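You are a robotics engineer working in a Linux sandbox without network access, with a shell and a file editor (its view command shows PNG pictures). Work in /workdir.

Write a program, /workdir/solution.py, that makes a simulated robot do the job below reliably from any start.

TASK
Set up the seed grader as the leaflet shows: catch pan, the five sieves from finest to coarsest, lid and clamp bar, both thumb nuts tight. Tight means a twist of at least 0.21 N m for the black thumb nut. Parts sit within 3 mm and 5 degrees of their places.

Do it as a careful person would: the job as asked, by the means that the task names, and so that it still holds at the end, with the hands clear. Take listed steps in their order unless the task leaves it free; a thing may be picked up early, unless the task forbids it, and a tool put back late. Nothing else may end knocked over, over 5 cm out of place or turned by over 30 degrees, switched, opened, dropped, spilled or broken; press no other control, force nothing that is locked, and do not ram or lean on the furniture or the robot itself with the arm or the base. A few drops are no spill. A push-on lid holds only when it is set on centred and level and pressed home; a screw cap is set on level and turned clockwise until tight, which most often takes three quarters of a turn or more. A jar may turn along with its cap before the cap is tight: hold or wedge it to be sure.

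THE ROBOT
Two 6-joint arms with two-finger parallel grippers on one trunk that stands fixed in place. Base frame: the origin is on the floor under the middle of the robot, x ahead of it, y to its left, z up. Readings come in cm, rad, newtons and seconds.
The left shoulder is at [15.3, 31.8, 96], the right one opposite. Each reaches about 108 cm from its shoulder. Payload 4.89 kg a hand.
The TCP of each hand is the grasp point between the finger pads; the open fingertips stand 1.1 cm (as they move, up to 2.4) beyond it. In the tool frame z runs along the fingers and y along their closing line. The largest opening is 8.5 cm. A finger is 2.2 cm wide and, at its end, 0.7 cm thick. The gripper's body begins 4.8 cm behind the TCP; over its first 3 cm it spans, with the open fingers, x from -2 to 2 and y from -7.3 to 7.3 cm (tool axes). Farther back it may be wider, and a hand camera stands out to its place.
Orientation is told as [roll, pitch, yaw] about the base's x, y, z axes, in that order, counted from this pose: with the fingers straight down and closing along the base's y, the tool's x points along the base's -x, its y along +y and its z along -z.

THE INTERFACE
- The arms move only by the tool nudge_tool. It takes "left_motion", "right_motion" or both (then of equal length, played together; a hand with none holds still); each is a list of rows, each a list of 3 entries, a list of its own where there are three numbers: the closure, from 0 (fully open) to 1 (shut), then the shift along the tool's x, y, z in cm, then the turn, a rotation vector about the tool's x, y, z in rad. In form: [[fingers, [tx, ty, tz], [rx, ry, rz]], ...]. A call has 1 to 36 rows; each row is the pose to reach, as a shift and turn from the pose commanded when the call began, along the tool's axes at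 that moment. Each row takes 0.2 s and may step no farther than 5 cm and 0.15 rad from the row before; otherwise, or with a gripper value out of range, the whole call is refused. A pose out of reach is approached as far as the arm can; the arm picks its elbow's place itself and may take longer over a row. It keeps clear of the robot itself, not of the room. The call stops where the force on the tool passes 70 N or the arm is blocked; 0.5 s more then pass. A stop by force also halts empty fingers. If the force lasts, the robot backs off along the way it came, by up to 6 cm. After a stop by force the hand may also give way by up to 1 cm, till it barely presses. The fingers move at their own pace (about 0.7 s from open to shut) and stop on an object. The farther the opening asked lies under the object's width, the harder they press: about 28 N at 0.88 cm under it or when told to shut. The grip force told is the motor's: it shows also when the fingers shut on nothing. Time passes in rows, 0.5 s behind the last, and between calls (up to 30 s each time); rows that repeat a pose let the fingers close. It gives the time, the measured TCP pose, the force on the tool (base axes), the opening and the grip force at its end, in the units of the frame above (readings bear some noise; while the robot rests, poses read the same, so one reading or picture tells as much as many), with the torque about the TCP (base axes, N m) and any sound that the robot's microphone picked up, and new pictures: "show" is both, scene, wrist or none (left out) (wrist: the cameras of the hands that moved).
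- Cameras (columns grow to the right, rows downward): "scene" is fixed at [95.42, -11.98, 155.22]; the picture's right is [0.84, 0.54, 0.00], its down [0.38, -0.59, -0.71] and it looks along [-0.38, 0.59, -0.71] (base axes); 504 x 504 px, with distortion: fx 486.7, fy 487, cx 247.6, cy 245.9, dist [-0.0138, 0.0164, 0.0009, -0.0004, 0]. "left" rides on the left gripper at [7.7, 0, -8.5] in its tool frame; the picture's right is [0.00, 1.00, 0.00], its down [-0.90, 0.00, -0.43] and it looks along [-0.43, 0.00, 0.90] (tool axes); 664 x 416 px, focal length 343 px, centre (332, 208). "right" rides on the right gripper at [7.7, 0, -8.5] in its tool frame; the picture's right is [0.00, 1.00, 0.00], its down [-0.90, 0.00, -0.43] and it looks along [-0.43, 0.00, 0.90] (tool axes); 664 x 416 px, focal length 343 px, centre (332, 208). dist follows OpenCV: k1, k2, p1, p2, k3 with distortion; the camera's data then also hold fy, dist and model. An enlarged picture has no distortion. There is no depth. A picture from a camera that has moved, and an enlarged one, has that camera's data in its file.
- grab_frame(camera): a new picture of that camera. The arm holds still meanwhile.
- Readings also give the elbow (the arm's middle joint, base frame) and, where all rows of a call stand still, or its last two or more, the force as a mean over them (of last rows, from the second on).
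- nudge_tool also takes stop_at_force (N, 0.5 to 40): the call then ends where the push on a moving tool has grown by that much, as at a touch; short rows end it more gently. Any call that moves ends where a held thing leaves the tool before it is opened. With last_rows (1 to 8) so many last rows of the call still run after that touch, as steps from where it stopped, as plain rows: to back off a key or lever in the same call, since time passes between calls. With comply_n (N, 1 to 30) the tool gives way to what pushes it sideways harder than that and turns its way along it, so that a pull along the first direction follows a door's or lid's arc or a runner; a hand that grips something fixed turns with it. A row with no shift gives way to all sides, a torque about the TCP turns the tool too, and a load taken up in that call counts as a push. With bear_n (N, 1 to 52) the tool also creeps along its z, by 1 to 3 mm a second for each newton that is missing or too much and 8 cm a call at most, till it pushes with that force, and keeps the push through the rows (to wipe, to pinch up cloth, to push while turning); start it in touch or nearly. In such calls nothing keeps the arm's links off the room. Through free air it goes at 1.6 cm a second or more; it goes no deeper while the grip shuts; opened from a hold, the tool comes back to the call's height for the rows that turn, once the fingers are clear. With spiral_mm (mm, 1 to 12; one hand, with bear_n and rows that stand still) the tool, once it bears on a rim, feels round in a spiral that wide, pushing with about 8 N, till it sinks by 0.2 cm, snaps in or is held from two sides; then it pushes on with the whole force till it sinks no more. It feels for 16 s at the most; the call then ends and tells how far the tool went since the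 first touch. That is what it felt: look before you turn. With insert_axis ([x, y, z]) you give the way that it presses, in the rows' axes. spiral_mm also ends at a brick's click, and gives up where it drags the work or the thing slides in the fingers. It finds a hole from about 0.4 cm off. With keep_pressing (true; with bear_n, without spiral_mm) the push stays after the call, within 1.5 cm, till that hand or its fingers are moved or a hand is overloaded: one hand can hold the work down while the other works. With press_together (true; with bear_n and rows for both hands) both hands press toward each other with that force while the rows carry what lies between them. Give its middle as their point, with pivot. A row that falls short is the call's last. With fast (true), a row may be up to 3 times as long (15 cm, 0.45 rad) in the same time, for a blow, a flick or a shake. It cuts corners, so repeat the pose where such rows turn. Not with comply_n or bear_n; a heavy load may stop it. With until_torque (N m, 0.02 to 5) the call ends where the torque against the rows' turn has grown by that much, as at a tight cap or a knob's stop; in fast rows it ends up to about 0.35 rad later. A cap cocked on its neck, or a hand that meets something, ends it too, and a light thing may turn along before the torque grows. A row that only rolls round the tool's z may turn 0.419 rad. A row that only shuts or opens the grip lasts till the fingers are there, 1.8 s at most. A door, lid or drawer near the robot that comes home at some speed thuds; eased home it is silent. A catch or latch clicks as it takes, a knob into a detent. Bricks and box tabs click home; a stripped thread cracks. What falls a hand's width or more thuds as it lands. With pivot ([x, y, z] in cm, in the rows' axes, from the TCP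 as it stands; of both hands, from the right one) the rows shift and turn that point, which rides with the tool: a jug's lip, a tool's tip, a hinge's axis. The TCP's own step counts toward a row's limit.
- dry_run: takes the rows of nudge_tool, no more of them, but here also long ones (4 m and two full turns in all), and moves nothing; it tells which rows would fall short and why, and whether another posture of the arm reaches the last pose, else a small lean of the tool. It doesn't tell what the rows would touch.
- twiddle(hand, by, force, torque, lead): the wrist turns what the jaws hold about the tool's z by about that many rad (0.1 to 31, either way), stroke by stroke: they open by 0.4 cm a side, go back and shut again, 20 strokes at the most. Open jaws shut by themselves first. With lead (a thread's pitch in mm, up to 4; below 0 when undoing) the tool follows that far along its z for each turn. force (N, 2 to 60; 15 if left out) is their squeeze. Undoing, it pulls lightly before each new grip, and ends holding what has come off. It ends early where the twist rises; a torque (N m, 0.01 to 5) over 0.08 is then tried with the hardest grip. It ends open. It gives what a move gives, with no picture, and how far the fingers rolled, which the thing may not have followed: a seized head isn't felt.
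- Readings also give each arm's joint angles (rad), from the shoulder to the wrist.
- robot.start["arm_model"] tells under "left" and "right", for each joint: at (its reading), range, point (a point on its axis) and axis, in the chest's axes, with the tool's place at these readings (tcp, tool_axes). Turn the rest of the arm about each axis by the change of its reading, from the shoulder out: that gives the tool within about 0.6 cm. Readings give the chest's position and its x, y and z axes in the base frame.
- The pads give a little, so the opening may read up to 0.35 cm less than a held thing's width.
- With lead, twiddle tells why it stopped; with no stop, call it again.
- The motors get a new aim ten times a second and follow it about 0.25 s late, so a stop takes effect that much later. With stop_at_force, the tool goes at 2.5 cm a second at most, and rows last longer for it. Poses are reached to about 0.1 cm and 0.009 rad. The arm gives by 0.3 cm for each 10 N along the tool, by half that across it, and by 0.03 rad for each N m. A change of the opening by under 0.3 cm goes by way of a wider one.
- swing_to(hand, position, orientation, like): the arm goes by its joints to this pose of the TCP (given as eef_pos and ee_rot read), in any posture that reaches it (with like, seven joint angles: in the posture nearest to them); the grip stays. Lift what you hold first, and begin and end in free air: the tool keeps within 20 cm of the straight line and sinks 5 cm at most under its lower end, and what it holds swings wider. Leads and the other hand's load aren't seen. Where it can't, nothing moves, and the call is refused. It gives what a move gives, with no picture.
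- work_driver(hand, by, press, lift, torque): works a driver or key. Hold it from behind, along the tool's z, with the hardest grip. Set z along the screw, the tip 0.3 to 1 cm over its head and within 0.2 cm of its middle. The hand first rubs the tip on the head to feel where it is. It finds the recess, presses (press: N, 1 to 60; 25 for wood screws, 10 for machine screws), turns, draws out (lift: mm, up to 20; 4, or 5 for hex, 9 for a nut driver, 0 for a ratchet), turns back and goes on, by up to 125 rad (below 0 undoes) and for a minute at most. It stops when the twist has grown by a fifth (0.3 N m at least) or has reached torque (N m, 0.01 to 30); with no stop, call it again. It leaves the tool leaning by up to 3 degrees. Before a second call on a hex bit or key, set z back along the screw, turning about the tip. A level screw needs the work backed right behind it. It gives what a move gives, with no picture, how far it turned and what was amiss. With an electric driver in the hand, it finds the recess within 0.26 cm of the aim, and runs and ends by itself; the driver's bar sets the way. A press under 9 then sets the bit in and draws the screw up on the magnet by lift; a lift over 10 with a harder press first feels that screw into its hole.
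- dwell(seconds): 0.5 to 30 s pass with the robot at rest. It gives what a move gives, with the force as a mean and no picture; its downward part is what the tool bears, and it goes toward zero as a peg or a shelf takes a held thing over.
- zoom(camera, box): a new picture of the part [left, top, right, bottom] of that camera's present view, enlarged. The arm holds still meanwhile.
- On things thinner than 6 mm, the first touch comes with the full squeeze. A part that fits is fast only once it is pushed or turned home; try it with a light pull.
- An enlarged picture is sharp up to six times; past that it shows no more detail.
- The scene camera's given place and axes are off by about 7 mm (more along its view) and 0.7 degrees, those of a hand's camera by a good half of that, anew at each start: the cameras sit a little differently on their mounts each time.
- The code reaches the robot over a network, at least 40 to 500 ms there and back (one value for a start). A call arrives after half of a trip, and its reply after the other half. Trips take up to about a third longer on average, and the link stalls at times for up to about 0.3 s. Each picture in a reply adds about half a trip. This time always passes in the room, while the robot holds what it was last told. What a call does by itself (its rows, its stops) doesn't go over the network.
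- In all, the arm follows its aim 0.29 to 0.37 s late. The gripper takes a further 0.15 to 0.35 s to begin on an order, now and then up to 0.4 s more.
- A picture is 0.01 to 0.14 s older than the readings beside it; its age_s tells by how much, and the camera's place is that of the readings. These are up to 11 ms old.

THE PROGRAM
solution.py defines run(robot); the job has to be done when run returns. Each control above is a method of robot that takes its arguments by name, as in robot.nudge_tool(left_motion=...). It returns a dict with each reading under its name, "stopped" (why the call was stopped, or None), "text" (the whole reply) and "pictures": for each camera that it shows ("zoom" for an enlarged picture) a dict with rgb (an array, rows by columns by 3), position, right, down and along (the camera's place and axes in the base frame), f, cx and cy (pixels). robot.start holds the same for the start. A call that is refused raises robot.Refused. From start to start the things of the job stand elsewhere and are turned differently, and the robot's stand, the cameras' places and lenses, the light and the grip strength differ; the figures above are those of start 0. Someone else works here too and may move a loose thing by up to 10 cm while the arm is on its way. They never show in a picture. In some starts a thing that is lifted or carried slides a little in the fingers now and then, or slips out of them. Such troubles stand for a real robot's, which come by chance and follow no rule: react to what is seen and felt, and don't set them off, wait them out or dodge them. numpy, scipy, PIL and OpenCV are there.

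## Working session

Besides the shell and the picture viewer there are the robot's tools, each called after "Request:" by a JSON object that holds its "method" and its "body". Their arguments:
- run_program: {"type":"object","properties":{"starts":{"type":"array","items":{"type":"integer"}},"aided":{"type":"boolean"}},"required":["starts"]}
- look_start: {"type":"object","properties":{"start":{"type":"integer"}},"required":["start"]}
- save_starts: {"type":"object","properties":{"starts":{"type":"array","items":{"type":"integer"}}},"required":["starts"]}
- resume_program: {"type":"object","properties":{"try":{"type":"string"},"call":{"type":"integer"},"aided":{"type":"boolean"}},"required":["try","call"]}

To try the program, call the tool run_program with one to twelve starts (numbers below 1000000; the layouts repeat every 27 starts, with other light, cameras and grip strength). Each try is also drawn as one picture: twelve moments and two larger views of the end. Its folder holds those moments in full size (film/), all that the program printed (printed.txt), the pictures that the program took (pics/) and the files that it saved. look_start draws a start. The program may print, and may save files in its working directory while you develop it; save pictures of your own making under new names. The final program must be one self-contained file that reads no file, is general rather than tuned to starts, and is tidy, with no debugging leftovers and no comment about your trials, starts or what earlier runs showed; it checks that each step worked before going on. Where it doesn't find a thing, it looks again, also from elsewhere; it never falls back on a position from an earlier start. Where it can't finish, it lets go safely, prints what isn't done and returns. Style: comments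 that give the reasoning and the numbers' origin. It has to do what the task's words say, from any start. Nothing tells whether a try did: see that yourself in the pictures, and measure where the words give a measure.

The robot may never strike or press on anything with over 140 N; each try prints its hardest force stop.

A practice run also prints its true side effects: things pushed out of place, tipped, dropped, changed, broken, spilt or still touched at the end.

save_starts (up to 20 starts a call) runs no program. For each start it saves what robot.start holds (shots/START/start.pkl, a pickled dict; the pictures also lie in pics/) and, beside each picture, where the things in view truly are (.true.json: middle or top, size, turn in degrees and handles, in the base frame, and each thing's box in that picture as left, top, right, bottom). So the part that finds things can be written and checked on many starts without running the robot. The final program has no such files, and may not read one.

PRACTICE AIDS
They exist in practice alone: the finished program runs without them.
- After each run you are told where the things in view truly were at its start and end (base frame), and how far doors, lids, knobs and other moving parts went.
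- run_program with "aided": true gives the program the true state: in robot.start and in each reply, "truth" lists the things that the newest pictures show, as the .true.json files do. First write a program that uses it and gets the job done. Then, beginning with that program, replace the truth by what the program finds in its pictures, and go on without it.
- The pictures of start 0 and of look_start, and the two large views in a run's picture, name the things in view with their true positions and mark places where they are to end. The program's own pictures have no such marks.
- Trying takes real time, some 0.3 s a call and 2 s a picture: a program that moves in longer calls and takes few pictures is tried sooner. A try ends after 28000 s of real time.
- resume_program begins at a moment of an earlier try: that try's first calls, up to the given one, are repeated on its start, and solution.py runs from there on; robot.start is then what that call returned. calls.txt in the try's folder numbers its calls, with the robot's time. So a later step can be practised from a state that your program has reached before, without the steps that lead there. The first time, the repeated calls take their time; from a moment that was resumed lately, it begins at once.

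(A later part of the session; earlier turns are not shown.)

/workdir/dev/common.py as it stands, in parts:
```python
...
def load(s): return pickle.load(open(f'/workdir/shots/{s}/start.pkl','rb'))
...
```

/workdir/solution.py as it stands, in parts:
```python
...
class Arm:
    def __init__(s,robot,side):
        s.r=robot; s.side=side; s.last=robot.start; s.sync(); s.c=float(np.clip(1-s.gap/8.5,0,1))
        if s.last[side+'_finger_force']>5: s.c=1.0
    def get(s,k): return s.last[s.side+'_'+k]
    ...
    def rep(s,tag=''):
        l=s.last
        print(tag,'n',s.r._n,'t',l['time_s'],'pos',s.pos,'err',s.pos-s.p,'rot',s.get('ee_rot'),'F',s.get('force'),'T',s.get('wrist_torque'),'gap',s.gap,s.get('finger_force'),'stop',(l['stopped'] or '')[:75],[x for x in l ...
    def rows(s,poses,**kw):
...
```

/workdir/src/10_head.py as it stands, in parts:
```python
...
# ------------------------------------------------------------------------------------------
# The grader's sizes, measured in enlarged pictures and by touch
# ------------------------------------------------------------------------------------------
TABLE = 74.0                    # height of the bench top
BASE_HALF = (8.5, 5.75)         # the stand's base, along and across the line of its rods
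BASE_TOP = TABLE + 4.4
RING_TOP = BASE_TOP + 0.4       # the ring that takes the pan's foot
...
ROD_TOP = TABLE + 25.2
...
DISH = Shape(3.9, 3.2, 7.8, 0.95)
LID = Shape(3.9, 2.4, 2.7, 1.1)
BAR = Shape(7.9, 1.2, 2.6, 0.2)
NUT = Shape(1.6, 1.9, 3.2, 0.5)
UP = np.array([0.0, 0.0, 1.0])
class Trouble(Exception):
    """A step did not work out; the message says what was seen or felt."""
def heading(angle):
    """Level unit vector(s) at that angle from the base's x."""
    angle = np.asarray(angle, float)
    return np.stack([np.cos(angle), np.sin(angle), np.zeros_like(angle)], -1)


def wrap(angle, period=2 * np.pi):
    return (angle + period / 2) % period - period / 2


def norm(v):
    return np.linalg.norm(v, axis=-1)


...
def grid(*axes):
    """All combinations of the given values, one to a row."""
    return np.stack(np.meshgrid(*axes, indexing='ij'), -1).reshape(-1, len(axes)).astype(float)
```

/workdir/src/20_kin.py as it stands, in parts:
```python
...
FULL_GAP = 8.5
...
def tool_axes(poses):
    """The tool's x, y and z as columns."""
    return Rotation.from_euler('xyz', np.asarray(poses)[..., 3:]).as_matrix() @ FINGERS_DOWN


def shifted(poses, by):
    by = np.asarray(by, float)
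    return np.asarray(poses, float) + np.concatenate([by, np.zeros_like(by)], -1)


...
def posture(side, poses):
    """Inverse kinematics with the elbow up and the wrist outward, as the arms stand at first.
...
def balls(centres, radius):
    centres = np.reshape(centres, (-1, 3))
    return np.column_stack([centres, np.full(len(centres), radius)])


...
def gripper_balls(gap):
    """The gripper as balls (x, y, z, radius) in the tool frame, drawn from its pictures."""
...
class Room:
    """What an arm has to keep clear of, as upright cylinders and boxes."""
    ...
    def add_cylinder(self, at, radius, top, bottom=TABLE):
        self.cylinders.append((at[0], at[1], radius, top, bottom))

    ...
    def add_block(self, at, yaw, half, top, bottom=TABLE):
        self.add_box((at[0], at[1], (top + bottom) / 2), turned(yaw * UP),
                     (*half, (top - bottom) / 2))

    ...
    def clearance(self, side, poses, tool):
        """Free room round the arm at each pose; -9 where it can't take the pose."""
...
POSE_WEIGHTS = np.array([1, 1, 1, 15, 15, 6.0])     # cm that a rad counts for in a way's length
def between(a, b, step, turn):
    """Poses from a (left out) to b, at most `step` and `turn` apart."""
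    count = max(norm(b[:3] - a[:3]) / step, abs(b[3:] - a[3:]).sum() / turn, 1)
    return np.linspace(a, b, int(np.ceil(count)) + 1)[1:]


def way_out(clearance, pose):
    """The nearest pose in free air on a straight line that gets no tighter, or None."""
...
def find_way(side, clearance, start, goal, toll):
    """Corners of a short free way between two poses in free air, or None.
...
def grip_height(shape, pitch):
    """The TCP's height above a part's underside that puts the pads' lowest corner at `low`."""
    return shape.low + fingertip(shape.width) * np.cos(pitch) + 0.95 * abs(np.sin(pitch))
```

```bash
cd /workdir; ls runs/010_start16; python3 - <<'E'
import pickle,numpy as np,cv2,glob
np.set_printoptions(precision=3,suppress=True,linewidth=170)
log=pickle.load(open(glob.glob('runs/010_start16/**/log.pkl',recursive=True)[0],'rb'))
def cen(p):
    im=p['rgb'].astype(float); m=((im[...,0]-im[...,1])>50).astype(np.uint8)
    cs,_=cv2.findContours(m,cv2.RETR_EXTERNAL,cv2.CHAIN_APPROX_NONE); c=max(cs,key=cv2.contourArea); M=cv2.moments(c); return np.array([M['m01']/M['m00'],M['m10']/M['m00']])
c0=cen(log[1][5]); p0=log[1][1]
for t,aim,pos,rot,q,p in log:
    d=-(cen(p)-c0)*16/343*[1.15,1]
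    print('%-14s'%str(t),'read',pos-aim,'cam',p['position']-aim-[-7.74,0,8.44],'img',d-(aim-p0)[:2],np.array(rot)*1000,p['right']*1000-[0,1000,0],round((p['down'][0]-.9026)*2323,1))
E
```

```text
calls.txt
film
film.png
log.pkl
pics
printed.txt
solution.py
far            read [-0.09 -0.03 -0.08] cam [-0.08 -0.03 -0.11] img [0.032 0.008] [ 0.  0. -2.] [2.  0.  1.4] 0.0
still          read [-0.11 -0.03 -0.08] cam [-0.1  -0.03 -0.11] img [-0. -0.] [ 0.  0. -2.] [2.  0.  1.5] -0.2
[0.05, 0, 0]   read [-0.08  0.1  -0.06] cam [-0.05  0.11 -0.09] img [0.012 0.124] [ 0.  0. -2.] [2.1 0.  1.2] -0.7
[0.05, 0, 0]   read [-0.1   0.   -0.07] cam [-0.11  0.01 -0.1 ] img [0.001 0.038] [ 0.  0. -2.] [2.1 0.  1.5] -0.5
[-0.05, 0, 0]  read [-0.05  0.   -0.07] cam [-0.06  0.02 -0.1 ] img [0.045 0.038] [ 0.  0. -2.] [2.1 0.  1.4] -0.7
[0, 0.05, 0]   read [-0.09  0.05 -0.08] cam [-0.08  0.05 -0.1 ] img [0.017 0.09 ] [ 0.  0. -2.] [2.  0.  1.1] -0.7
[0, -0.05, 0]  read [-0.05  0.03 -0.04] cam [-0.03  0.02 -0.11] img [0.053 0.045] [ 0.  0. -2.] [2.1 0.  1.5] -0.7
[0, 0.2, 0]    read [-0.11  0.02 -0.05] cam [-0.11  0.03 -0.09] img [-0.018  0.041] [ 0.  0. -2.] [2.2 0.  1.3] -0.9
[0, -0.2, 0]   read [-0.05  0.05  0.05] cam [-0.06  0.06  0.02] img [0.102 0.081] [ 0.  0. -2.] [1.9 0.  1.5] -0.7
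[0.2, 0, 0]    read [-0.06  0.03 -0.07] cam [-0.04  0.04 -0.09] img [0.065 0.05 ] [ 0.  0. -2.] [2.  0.  1.3] 0.0
[-0.2, 0, 0]   read [-0.04  0.15 -0.09] cam [-0.09  0.16 -0.12] img [0.028 0.176] [ 0. -2. -2.] [2.2 0.  1.2] -0.9
[0.02, 0, 0]   read [-0.05  0.13 -0.02] cam [-0.06  0.16 -0.06] img [0.057 0.164] [ 0.  0. -2.] [2.5 0.  1.2] -0.9
[0.02, 0, 0]   read [ 0.03  0.18 -0.01] cam [ 0.01  0.19 -0.04] img [0.133 0.202] [ 0.  0. -2.] [2.1 0.  1.4] -0.5
[0, 0.02, 0]   read [-0.03  0.03 -0.01] cam [-0.04  0.04 -0.01] img [0.119 0.065] [ 0. -2. -2.] [2.3 0.  1.5] -0.9
[0, 0.02, 0]   read [-0.04  0.03 -0.03] cam [-0.04  0.04 -0.03] img [0.092 0.065] [ 0.  0. -2.] [2.2 0.  1.2] -0.2
('y', 3.5)     read [ 0.22 -0.27 -0.16] cam [ 0.2  -0.27 -0.17] img [ 0.266 -0.294] [-2.  0. -2.] [ 2.   0.  -0.8] 0.0
still          read [ 0.22 -0.27 -0.16] cam [ 0.2  -0.26 -0.17] img [ 0.264 -0.259] [ 0.  0. -2.] [2.2 0.  1.5] -0.5
('y', 2)       read [0.03 0.1  0.04] cam [0.02 0.11 0.01] img [0.178 0.082] [-2.  0. -2.] [2.  0.  0.3] -0.5
still          read [0.03 0.06 0.06] cam [0.02 0.06 0.02] img [0.195 0.069] [ 0.  0. -2.] [1.8 0.  1.6] -0.9
('y', 1)       read [-0.03  0.09 -0.04] cam [-0.05  0.11 -0.05] img [0.077 0.126] [ 0.  0. -2.] [2.3 0.  0.7] -0.5
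still          read [-0.03  0.07 -0.03] cam [-0.05  0.08 -0.05] img [0.087 0.109] [ 0.  0. -2.] [2.3 0.  1.5] -0.7
ease           read [0.06 0.03 0.03] cam [0.04 0.04 0.01] img [0.211 0.043] [ 0.  0. -2.] [2.1 0.  0.8] -0.5
still          read [0.06 0.03 0.02] cam [0.04 0.04 0.01] img [0.21  0.043] [ 0.  0. -2.] [2.2 0.  1.2] -0.7
```

```bash
cd /workdir; sed -i 's/^SPARE_REACH = .*/SPARE_REACH = 0.35              # keeps the elbow bent by 0.18 rad, off its singular posture/' src/20_kin.py
cat > src/30_hand.py <<'E'
# ------------------------------------------------------------------------------------------
# Moving one hand
# ------------------------------------------------------------------------------------------
class Hand:
    """One arm.  Rows count from the commanded pose, so that pose is kept in `aim`.

    The true pose strays from the aim while the arm moves: by 0.05 cm when it creeps, by up to
    0.5 cm when it is quick.  So every move that has to be exact ends in slow rows.
    """

    def __init__(self, robot, side):
        self.robot, self.side = robot, side
        self.reply = robot.start
        self.aim = self.pose
        self.opening = FULL_GAP
        self.mount = None       # the camera's offset from its given place, once measured

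    def read(self, name):
        return np.array(self.reply[f'{self.side}_{name}'], float)

    @property
    def pose(self):
        pose = np.concatenate([self.read('eef_pos'), self.read('ee_rot')])
        pose[5] = posture(self.side, pose).yaw[0]
        return pose

    @property
    def gap(self):
        return float(self.read('finger_gap'))

    def play(self, poses, **options):
        """Runs the poses as rows; tells why the robot stopped early, or None."""
        for part in np.array_split(np.array(poses), np.ceil(len(poses) / 36)):
            axes = tool_axes(self.aim)
            shifts = (part[:, :3] - self.aim[:3]) @ axes
            turns = Rotation.from_matrix(axes.T @ tool_axes(part)).as_rotvec()
            closure = float(np.clip(1 - self.opening / FULL_GAP, 0, 1))
            rows = [[closure, shift.tolist(), turn.tolist()] for shift, turn in zip(shifts, turns)]
            self.reply = self.robot.nudge_tool(**{f'{self.side}_motion': rows}, **options)
            why = self.reply['stopped']
            if why is None:
                self.aim = part[-1].copy()
                continue
            if "row's line" in why:
                # After a stop that was asked for, the aim is that point of the way which the
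                # tool got to.  After any other it is the measured pose.
                ends = np.vstack([self.aim, part])
                way = np.linspace(ends[:-1], ends[1:], 100).reshape(-1, 6)
                self.aim = way[norm((way - self.pose) * POSE_WEIGHTS).argmin()]
            else:
                self.aim = self.pose
            return why
        return None

    def rest(self, rows=1):
        self.play([self.aim] * rows)

    def fingers(self, opening):
        self.opening = min(opening, FULL_GAP)
        self.rest()

    def glide(self, goal):
        """A quick straight move through free air that starts and ends gently."""
        count = len(between(self.aim, goal, 1.9, 0.085)) + 1
        eased = (1 - np.cos(np.linspace(0, np.pi, count + 1)[1:])) / 2
        why = self.play(self.aim + eased[:, None] * (goal - self.aim))
        if why:
            raise Trouble(f'the {self.side} arm was {why}')

    def creep(self, goal, force, step=0.4):
        """A slow straight move that ends at a push of `force`; tells whether it did."""
        goal = np.append(goal[:5], self.aim[5] + wrap(goal[5] - self.aim[5]))
        poses = between(self.aim, goal, step, 0.06)
        return self.play(poses, stop_at_force=force) is not None


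E
cat > dev/mech.py <<'E'
np.set_printoptions(precision=3,suppress=True,linewidth=160)
import time
def rep(h,tag=''):
    l=h.reply
    print(tag,'n',h.robot._n-1,'t',l['time_s'],h.pose,'err',(h.pose-h.aim)[:3],'F',h.read('force'),'T',h.read('wrist_torque'),'gap',h.gap,h.read('finger_force'),(l['stopped'] or '')[30:],[x for x in l['text'].split('\n') if not x.startswith(('left_','right_','chest','time_s','left joints','right joints','stop'))])
def tr(h,name): print('    ',[(t['name'][:6],t['centre'],t['yaw'],t['tilt']) for t in h.reply['truth'] if name in t['name']])
def zoom_at(robot,pic,P,half):
    d=np.asarray(P,float)-pic['position']; z=d@pic['along']
    u,v=pic['cx']+pic['f']*(d@pic['right'])/z,pic['cy']+pic['f']*(d@pic['down'])/z; h=half*pic['f']/z
    return robot.zoom(camera='scene',box=[int(max(0,u-h)),int(max(0,v-h)),int(min(504,u+h)),int(min(504,v+h))])
def held_balls(shape,pitch,height):
    if shape is BAR: pts=balls(grid(np.linspace(-7.2,7.2,13),[-.7,.7],[.6]),.7)
    else:
        ring=heading(np.arange(24)*np.pi/12)*(shape.radius-.6)
        pts=balls([ring+UP*z for z in np.linspace(.6,shape.height-.6,2)],.7)
    pts[:,:3]=(pts[:,:3]-UP*height)@tool_axes([0,0,0,0,pitch,0]); return pts
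class Job:
    def __init__(s,robot):
        s.robot=robot; s.h=Hand(robot,'left'); s.S=robot.grab_frame(camera='scene'); T=s.S['truth']; s.S=s.S['pictures']['scene']
        s.T={}
        for t in T:
            n=t['name']; n+= '2' if n in s.T else ''; s.T[n]=t
        st=s.T['seed grader stand']; s.C=np.array(st['centre']); s.a=np.radians(st['yaw']); s.top=RING_TOP
    def room(s,skip=(),stack=True):
        r=Room(); r.add_block(s.C,s.a,BASE_HALF,BASE_TOP-0.5)
        for k in (1,-1): r.add_cylinder(s.C+k*6.2*heading(s.a),0.6,ROD_TOP)
        if stack: r.add_cylinder(s.C,3.9,s.top)
        for n,t in s.T.items():
            if n not in skip and 'stand' not in n and n!='leaflet' and t['foot_top_z'][0]<75: r.add_block(t['centre'],np.radians(t['yaw']),np.array(t['size'][:2])/2*(1 if 'bar' in n else .8),t['foot_top_z'][1])
        return r
    def travel(s,goal,tool,skip=()):
        h=s.h; r=s.room(skip); cl=lambda p:r.clearance(h.side,p,tool); t=time.time()
        goal=goal.copy(); goal[5]=posture(h.side,goal).yaw[0]
        a=way_out(cl,h.aim); b=way_out(cl,goal); way=find_way(h.side,cl,a,b,lambda p:np.ones(p.shape[:-1]))
        if a is not h.aim and h.creep(a,8): rep(h,'BUMP out')
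        for w in way: h.glide(w)
        if b is not goal and h.creep(goal,8): rep(h,'BUMP in')
    def best(s,xy,z,yaws,gap,skip,stack=True):
        p=np.array([[xy[0],xy[1],z,0,0,y] for y in yaws]); c=s.room(skip,stack).clearance('left',p,gripper_balls(gap))
        i=(np.minimum(c,1.5)-0.05*abs(posture('left',p).roll)).argmax(); return p[i]
    def fetch(s,n,shape,xy,z):
        h=s.h; t=s.T[n]; H=grip_height(shape,0); gap=min(8.5,shape.width+1.6); Y=np.arange(0,6.28,.05)
        p=s.best(t['centre'],TABLE+H,np.radians(t['yaw'])+np.array([0,np.pi]) if shape is BAR else Y,gap,[n])
        s.travel(shifted(p,5*UP),gripper_balls(8.5)); h.fingers(gap)
        if h.creep(p,8): rep(h,'BUMP pick')
        h.fingers(shape.width-1); rep(h,'grip '+n); s.robot.grab_frame(camera='left')
        h.creep(shifted(p,3*UP),8); del s.T[n]
        q=s.best(xy,z+H,s.a+np.array([0,np.pi]) if shape is BAR else Y,gap,[n],False)
        s.travel(shifted(q,2*UP),np.vstack([gripper_balls(shape.width),held_balls(shape,0,H)]))
        h.creep(shifted(q,0.3*UP),8); return q
E
cat src/10_head.py src/20_kin.py src/30_hand.py dev/mech.py > solution.py; cat >> solution.py <<'E'
def run(robot):
    J=Job(robot); h=J.h
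    for n in ('catch pan','blue sieve','green sieve','yellow sieve','orange sieve','red sieve','white sieve lid'):
        sh=LID if 'lid' in n else DISH
        q=J.fetch(n,sh,J.C,J.top)
        h.creep(shifted(q,-1.5*UP),4,0.1); rep(h,'touch'); tr(h,n)
        h.creep(shifted(q,-2.0*UP),20,0.1); rep(h,'press'); tr(h,n)
        if n in('blue sieve','white sieve lid'):
            h.creep(shifted(q,0.3*UP),4,0.1); rep(h,'pull'); tr(h,n)
            h.creep(shifted(q,-2.0*UP),20,0.1); rep(h,'press'); tr(h,n)
        h.fingers(sh.width+1.5); J.top=[t for t in h.reply['truth'] if t['name']==n][0]['foot_top_z'][1]; print(J.top)
        h.creep(shifted(h.aim,4*UP),8)
    zoom_at(robot,J.S,[*J.C[:2],92],12)
    n='clamp bar'; q=J.fetch(n,BAR,J.C,ROD_TOP); robot.grab_frame(camera='left')
    h.creep(shifted(q,-4*UP),4,0.1); rep(h,'touch'); tr(h,n)
    h.creep(shifted(q,-4*UP),12,0.1); rep(h,'press'); tr(h,n)
    h.fingers(4); h.creep(shifted(h.aim,6*UP),8); tr(h,n); J.top=97.7
    zoom_at(robot,J.S,[*J.C[:2],97],8)
    n='black thumb nut'; q=J.fetch(n,NUT,J.C-6.2*heading(J.a),ROD_TOP); robot.grab_frame(camera='left')
    zoom_at(robot,J.S,q[:3]-2*UP,7); h.rest(); rep(h,'above')
E
```

```text
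(no output)
```

Request:
{"method": "run_program", "body": {"starts": [2], "aided": true}}

```text
start 2: the program ran to its end; ended at 358 s after 154 calls; force stops 0; side effects: none; picture: runs/011_start2/film.png
truly, at the start (base frame, cm): seed grader stand middle [62.1, 50.4, 86.6], turned 149.0 degrees; catch pan middle [48.6, 67.8, 75.6], turned -65.0 degrees; blue sieve middle [68.2, 63.4, 75.6], turned 129.0 degrees; green sieve middle [44.9, 81.7, 75.6], turned 22.0 degrees; yellow sieve middle [82.2, 32.8, 75.6], turned 51.0 degrees; orange sieve middle [61.8, 71.6, 75.6], turned -54.0 degrees; red sieve middle [88.8, 44.7, 75.6], turned -92.0 degrees; white sieve lid middle [38.9, 60.2, 75.2], turned 94.0 degrees; clamp bar middle [50.0, 44.5, 74.6], turned -57.0 degrees; black thumb nut middle [77.6, 41.8, 74.9], turned -151.0 degrees; black thumb nut middle [71.7, 27.9, 74.9], turned -104.0 degrees; grey cage middle [27.6, 82.0, 76.1], turned -45.0 degrees
truly, at the end (base frame, cm): seed grader stand middle [61.7, 50.1, 86.6], turned 152.0 degrees; catch pan middle [61.8, 50.2, 80.0], turned -88.0 degrees; blue sieve middle [61.8, 50.2, 82.6], turned 116.0 degrees; green sieve middle [61.9, 50.2, 85.2], turned -18.0 degrees; yellow sieve middle [82.2, 32.8, 75.6], turned 51.0 degrees; orange sieve middle [62.1, 50.2, 88.1], turned -71.0 degrees; red sieve middle [61.8, 50.1, 90.7], turned -87.0 degrees; white sieve lid middle [61.9, 50.2, 93.2], turned 69.0 degrees; clamp bar middle [61.7, 50.1, 97.2], turned -27.0 degrees; black thumb nut middle [77.6, 41.8, 74.9], turned -151.0 degrees; black thumb nut middle [71.7, 27.9, 74.9], turned -104.0 degrees; leaflet middle [94.1, 67.0, 87.3], turned -38.0 degrees
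117 t 286.2 [62.17  50.31  95.69  -0.002 -0.009  0.403] err [ 0.07  -0.09   0.603] F [-2.1 -1.7 12.2] T [ 0.   -0.19  0.02] gap 2.78 32.1  ['hardest press of base, trunk or arm so far: 79 N']
     [('white ', [62.2, 50.3, 93.4], 69.0, 12)]
pull n 118 t 291.5 [62.2   50.33  97.38   0.     0.     0.403] err [ 0.1   -0.07  -0.007] F [ 0.9  0.2 -0.6] T [ 0.02 -0.01  0.01] gap 2.78 32.4  ['hardest press of base, trunk or arm so far: 79 N']
     [('white ', [62.2, 50.3, 95.1], 69.0, 11)]
press n 119 t 296.8 [62.14  50.3   95.68  -0.002 -0.007  0.403] err [ 0.04  -0.1    0.593] F [-1.9 -0.6 11.8] T [ 0.   -0.16  0.04] gap 2.78 32.3  ['hardest press of base, trunk or arm so far: 79 N']
     [('white ', [62.2, 50.3, 93.4], 69.0, 12)]
96.0
grip clamp bar n 128 t 315.7 [50.02  44.44  76.61   0.001  0.002 -0.991] err [ 0.02  -0.06   0.017] F [ 0.6 -0.6 -0.6] T [0.02 0.   0.  ] gap 2.61 33.9  ['hardest press of base, trunk or arm so far: 79 N']
touch n 136 t 328.3 [ 62.11   50.33  101.79    0.002   0.     -0.541] err [ 0.01 -0.07 -0.  ] F [0.8 0.6 0.1] T [0.01 0.1  0.03] gap 2.61 33.7 the force on the tool changed by as much as was asked; the commanded pose now lies on the row's line, as far along as the tool got ['hardest press of base, trunk or arm so far: 79 N']
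     [('clamp ', [62.1, 50.4, 99.8], -31.0, 0)]
press n 137 t 330.4 [ 62.09   50.34  101.77    0.002   0.004  -0.541] err [-0.01 -0.06 -0.  ] F [-1.1  0.7  0.3] T [0.02 0.03 0.06] gap 2.61 33.8 the force on the tool changed by as much as was asked; the commanded pose now lies on the row's line, as far along as the tool got ['hardest press of base, trunk or arm so far: 79 N']
     [('clamp ', [62.0, 50.4, 99.7], -31.0, 0)]
     [('clamp ', [62.0, 50.5, 98.8], -32.0, 10)]
BUMP pick n 144 t 345.0 [78.69  42.33  81.41   0.004 -0.019  0.204] err [0. 0. 0.] F [-0.3  0.3 -0.2] T [-0.04 -0.02  0.  ] gap 4.85 0.1 the arm was blocked (forearm on something outside); the commanded pose is now the measured one ['the left forearm leant on something, up to 81 N', 'hardest press of base, trunk or arm so far: 80 N']
grip black thumb nut n 145 t 346.5 [78.68  42.34  81.4    0.004 -0.019  0.204] err [-0.01  0.01 -0.01] F [-0.3 -0.6 -0.3] T [-0.01  0.   -0.01] gap 2.25 0.1  ['hardest press of base, trunk or arm so far: 80 N']
above n 154 t 358.2 [ 67.4    47.17  102.38   -0.002  -0.002   0.295] err [-0.014 -0.037  0.033] F [-0.5  0.2  0.5] T [ 0.01  0.01 -0.01] gap 2.25 0.1  ['hardest press of base, trunk or arm so far: 80 N']
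```

```bash
cd /workdir; python3 - <<'E'
s=open('dev/mech.py').read()
s=s.replace("(l['stopped'] or '')[30:]","(l['stopped'] or '')[30:60]").replace("'right joints','stop'","'right joints','stop','hardest'")
s=s.replace("""    def best(s,xy,z,yaws,gap,skip,stack=True):
        p=np.array([[xy[0],xy[1],z,0,0,y] for y in yaws]); c=s.room(skip,stack).clearance('left',p,gripper_balls(gap))
        i=(np.minimum(c,1.5)-0.05*abs(posture('left',p).roll)).argmax(); return p[i]""","""    def best(s,xy,z,yaws,gap,skip,stack=True):
        p=np.array([[xy[0],xy[1],z,0,0,y] for y in yaws]); c=s.room(skip,stack).clearance('left',p,gripper_balls(gap))
        i=(np.minimum(c,1.5)-0.05*abs(posture('left',p).roll)).argmax(); assert c[i]>0.2; return p[i]""")
open('dev/mech.py','w').write(s)
t=open('solution.py').read(); t=t[t.index('def run(robot)'):]
open('dev/mech_run.py','w').write(t.replace("n='black thumb nut'","n=min(('black thumb nut','black thumb nut2'),key=lambda n:J.T[n]['centre'][0])"))
E
cat src/10_head.py src/20_kin.py src/30_hand.py dev/mech.py dev/mech_run.py > solution.py
```

```text
(no output)
```

Request:
{"method": "run_program", "body": {"starts": [12], "aided": true}}

```text
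start 12: the program crashed; ended at 155 s after 53 calls; force stops 0; side effects: none; picture: runs/012_start12/film.png
truly, at the start (base frame, cm): seed grader stand middle [67.9, 59.7, 86.6], turned 113.0 degrees; catch pan middle [47.1, 65.8, 75.6], turned -14.0 degrees; blue sieve middle [67.0, 38.0, 75.6], turned 75.0 degrees; green sieve middle [37.1, 78.8, 75.6], turned -130.0 degrees; yellow sieve middle [79.0, 44.7, 75.6], turned 109.0 degrees; orange sieve middle [46.5, 86.5, 75.6], turned 27.0 degrees; red sieve middle [75.6, 27.8, 75.6], turned 179.0 degrees; white sieve lid middle [29.7, 69.9, 75.2], turned -109.0 degrees; clamp bar middle [51.2, 47.9, 74.6], turned 95.0 degrees; black thumb nut middle [89.5, 55.7, 74.9], turned -161.0 degrees; black thumb nut middle [58.5, 32.9, 74.9], turned 171.0 degrees; orange nozzle middle [15.8, 91.0, 76.8], turned -45.0 degrees; grey cage middle [24.0, 85.6, 76.1], turned -45.0 degrees; grey cage middle [28.6, 90.2, 76.1], turned -45.0 degrees; orange nozzle middle [12.7, 94.0, 76.8], turned -45.0 degrees; orange nozzle middle [9.7, 97.1, 76.8], turned -45.0 degrees
truly, at the end (base frame, cm): seed grader stand middle [67.9, 59.7, 86.6], turned 113.0 degrees; catch pan middle [68.0, 59.7, 80.0], turned 2.0 degrees; blue sieve middle [68.0, 59.7, 82.6], turned 129.0 degrees; green sieve middle [67.9, 59.7, 85.2], turned -130.0 degrees; yellow sieve middle [79.0, 44.7, 75.6], turned 109.0 degrees; orange sieve middle [46.5, 86.5, 75.6], turned 27.0 degrees; red sieve middle [75.6, 27.8, 75.6], turned 179.0 degrees; white sieve lid middle [29.7, 69.9, 75.2], turned -109.0 degrees; clamp bar middle [51.2, 47.9, 74.6], turned 95.0 degrees; black thumb nut middle [89.5, 55.7, 74.9], turned -161.0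 degrees; black thumb nut middle [58.5, 32.9, 74.9], turned 171.0 degrees; leaflet middle [77.2, 83.4, 87.3], turned -52.0 degrees
106] err [ 0.07  0.08 -0.  ] F [ 0.5 -0.5  1. ] T [ 0.03  0.04 -0.01] gap 7.73 35.3  the force on the tool changed []
     [('catch ', [67.9, 59.7, 80.0], 3.0, 0)]
81.6
grip blue sieve n 23 t 68.6 [67.03  37.95  76.31   0.002  0.004  0.15 ] err [ 0.03  -0.05  -0.018] F [0.4 0.2 0.8] T [-0.01 -0.01  0.  ] gap 7.74 35.5  []
touch n 31 t 91.6 [67.9   59.69  83.34   0.002  0.002  1.1  ] err [ 0.   -0.01  0.  ] F [0.4 0.1 1.5] T [-0.03 -0.05 -0.03] gap 7.74 34.9  the force on the tool changed []
     [('blue s', [67.9, 59.7, 82.6], 129.0, 0)]
press n 32 t 95.1 [67.93  59.73  83.31   0.002 -0.005  1.1  ] err [ 0.03  0.03 -0.  ] F [ 1.3 -0.1  3.2] T [0.05 0.09 0.  ] gap 7.74 35.1  the force on the tool changed []
     [('blue s', [68.0, 59.8, 82.6], 129.0, 0)]
pull n 33 t 98.1 [67.95  59.69  84.     0.    -0.003  1.1  ] err [ 0.05  -0.01  -0.228] F [ 1.1  0.1 -0.7] T [ 0.02  0.02 -0.03] gap 7.74 34.9  []
     [('blue s', [68.0, 59.7, 83.3], 129.0, 0)]
press n 34 t 102.8 [67.95  59.74  83.29   0.    -0.005  1.1  ] err [ 0.05  0.04 -0.  ] F [ 0.7 -1.   2.9] T [-0.02 -0.03 -0.02] gap 7.74 35.6  the force on the tool changed []
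     [('blue s', [68.0, 59.8, 82.6], 129.0, 0)]
84.2
grip green sieve n 43 t 128.3 [37.14  78.77  76.32  -0.002  0.     1.154] err [ 0.04  -0.03  -0.008] F [ 0.7 -0.7  2. ] T [-0.03 -0.03  0.02] gap 7.8 36.2  []
touch n 50 t 147.3 [67.88  59.75  85.92  -0.002  0.     1.154] err [-0.02  0.05  0.  ] F [0.3 0.5 0.6] T [-0.05 -0.03 -0.01] gap 7.8 36.4  the force on the tool changed []
     [('green ', [67.9, 59.8, 85.3], -130.0, 0)]
press n 51 t 150.4 [67.9   59.69  85.88  -0.003 -0.005  1.154] err [ 0.   -0.01 -0.  ] F [ 0.6 -0.3  2.1] T [0.01 0.03 0.02] gap 7.8 36.4  the force on the tool changed []
     [('green ', [67.9, 59.7, 85.2], -130.0, 0)]
86.8
Traceback (most recent call last):
  File "solution.py", line 432, in run
    q=J.fetch(n,sh,J.C,J.top)
  File "solution.py", line 420, in fetch
    p=s.best(t['centre'],TABLE+H,np.radians(t['yaw'])+np.array([0,np.pi]) if shape is BAR else Y,gap,[n])
  File "solution.py", line 417, in best
    i=(np.minimum(c,1.5)-0.05*abs(posture('left',p).roll)).argmax(); assert c[i]>0.2; return p[i]
                                                                            ^^^^^^^^
AssertionError
```

```bash
cd /workdir; head -22 runs/012_start12/printed.txt | cut -c1-200; grep -E '^[0-9]' runs/012_start12/printed.txt
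```

```text
grip catch pan n 5 t 12.8 [47.09  65.81  76.36   0.002  0.002  0.803] err [-0.01   0.01   0.032] F [-0.8  0.1  0. ] T [0.03 0.04 0.02] gap 7.75 35.4  []
touch n 13 t 38.2 [67.96  59.77  80.8   -0.002  0.     1.101] err [ 0.06  0.07 -0.  ] F [ 0.1 -1.4  0.4] T [0.04 0.02 0.01] gap 7.75 36.0  the force on the tool changed []
     [('catch ', [68.0, 59.7, 80.0], 3.0, 0)]
press n 14 t 42.2 [67.97  59.78  80.47   0.    -0.004  1.106] err [ 0.07  0.08 -0.  ] F [ 0.5 -0.5  1. ] T [ 0.03  0.04 -0.01] gap 7.73 35.3  the force on the tool changed []
     [('catch ', [67.9, 59.7, 80.0], 3.0, 0)]
81.6
grip blue sieve n 23 t 68.6 [67.03  37.95  76.31   0.002  0.004  0.15 ] err [ 0.03  -0.05  -0.018] F [0.4 0.2 0.8] T [-0.01 -0.01  0.  ] gap 7.74 35.5  []
touch n 31 t 91.6 [67.9   59.69  83.34   0.002  0.002  1.1  ] err [ 0.   -0.01  0.  ] F [0.4 0.1 1.5] T [-0.03 -0.05 -0.03] gap 7.74 34.9  the force on the tool changed []
     [('blue s', [67.9, 59.7, 82.6], 129.0, 0)]
press n 32 t 95.1 [67.93  59.73  83.31   0.002 -0.005  1.1  ] err [ 0.03  0.03 -0.  ] F [ 1.3 -0.1  3.2] T [0.05 0.09 0.  ] gap 7.74 35.1  the force on the tool changed []
     [('blue s', [68.0, 59.8, 82.6], 129.0, 0)]
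pull n 33 t 98.1 [67.95  59.69  84.     0.    -0.003  1.1  ] err [ 0.05  -0.01  -0.228] F [ 1.1  0.1 -0.7] T [ 0.02  0.02 -0.03] gap 7.74 34.9  []
     [('blue s', [68.0, 59.7, 83.3], 129.0, 0)]
press n 34 t 102.8 [67.95  59.74  83.29   0.    -0.005  1.1  ] err [ 0.05  0.04 -0.  ] F [ 0.7 -1.   2.9] T [-0.02 -0.03 -0.02] gap 7.74 35.6  the force on the tool changed []
     [('blue s', [68.0, 59.8, 82.6], 129.0, 0)]
84.2
grip green sieve n 43 t 128.3 [37.14  78.77  76.32  -0.002  0.     1.154] err [ 0.04  -0.03  -0.008] F [ 0.7 -0.7  2. ] T [-0.03 -0.03  0.02] gap 7.8 36.2  []
touch n 50 t 147.3 [67.88  59.75  85.92  -0.002  0.     1.154] err [-0.02  0.05  0.  ] F [0.3 0.5 0.6] T [-0.05 -0.03 -0.01] gap 7.8 36.4  the force on the tool changed []
     [('green ', [67.9, 59.8, 85.3], -130.0, 0)]
press n 51 t 150.4 [67.9   59.69  85.88  -0.003 -0.005  1.154] err [ 0.   -0.01 -0.  ] F [ 0.6 -0.3  2.1] T [0.01 0.03 0.02] gap 7.8 36.4  the force on the tool changed []
     [('green ', [67.9, 59.7, 85.2], -130.0, 0)]
86.8
81.6
84.2
86.8
```

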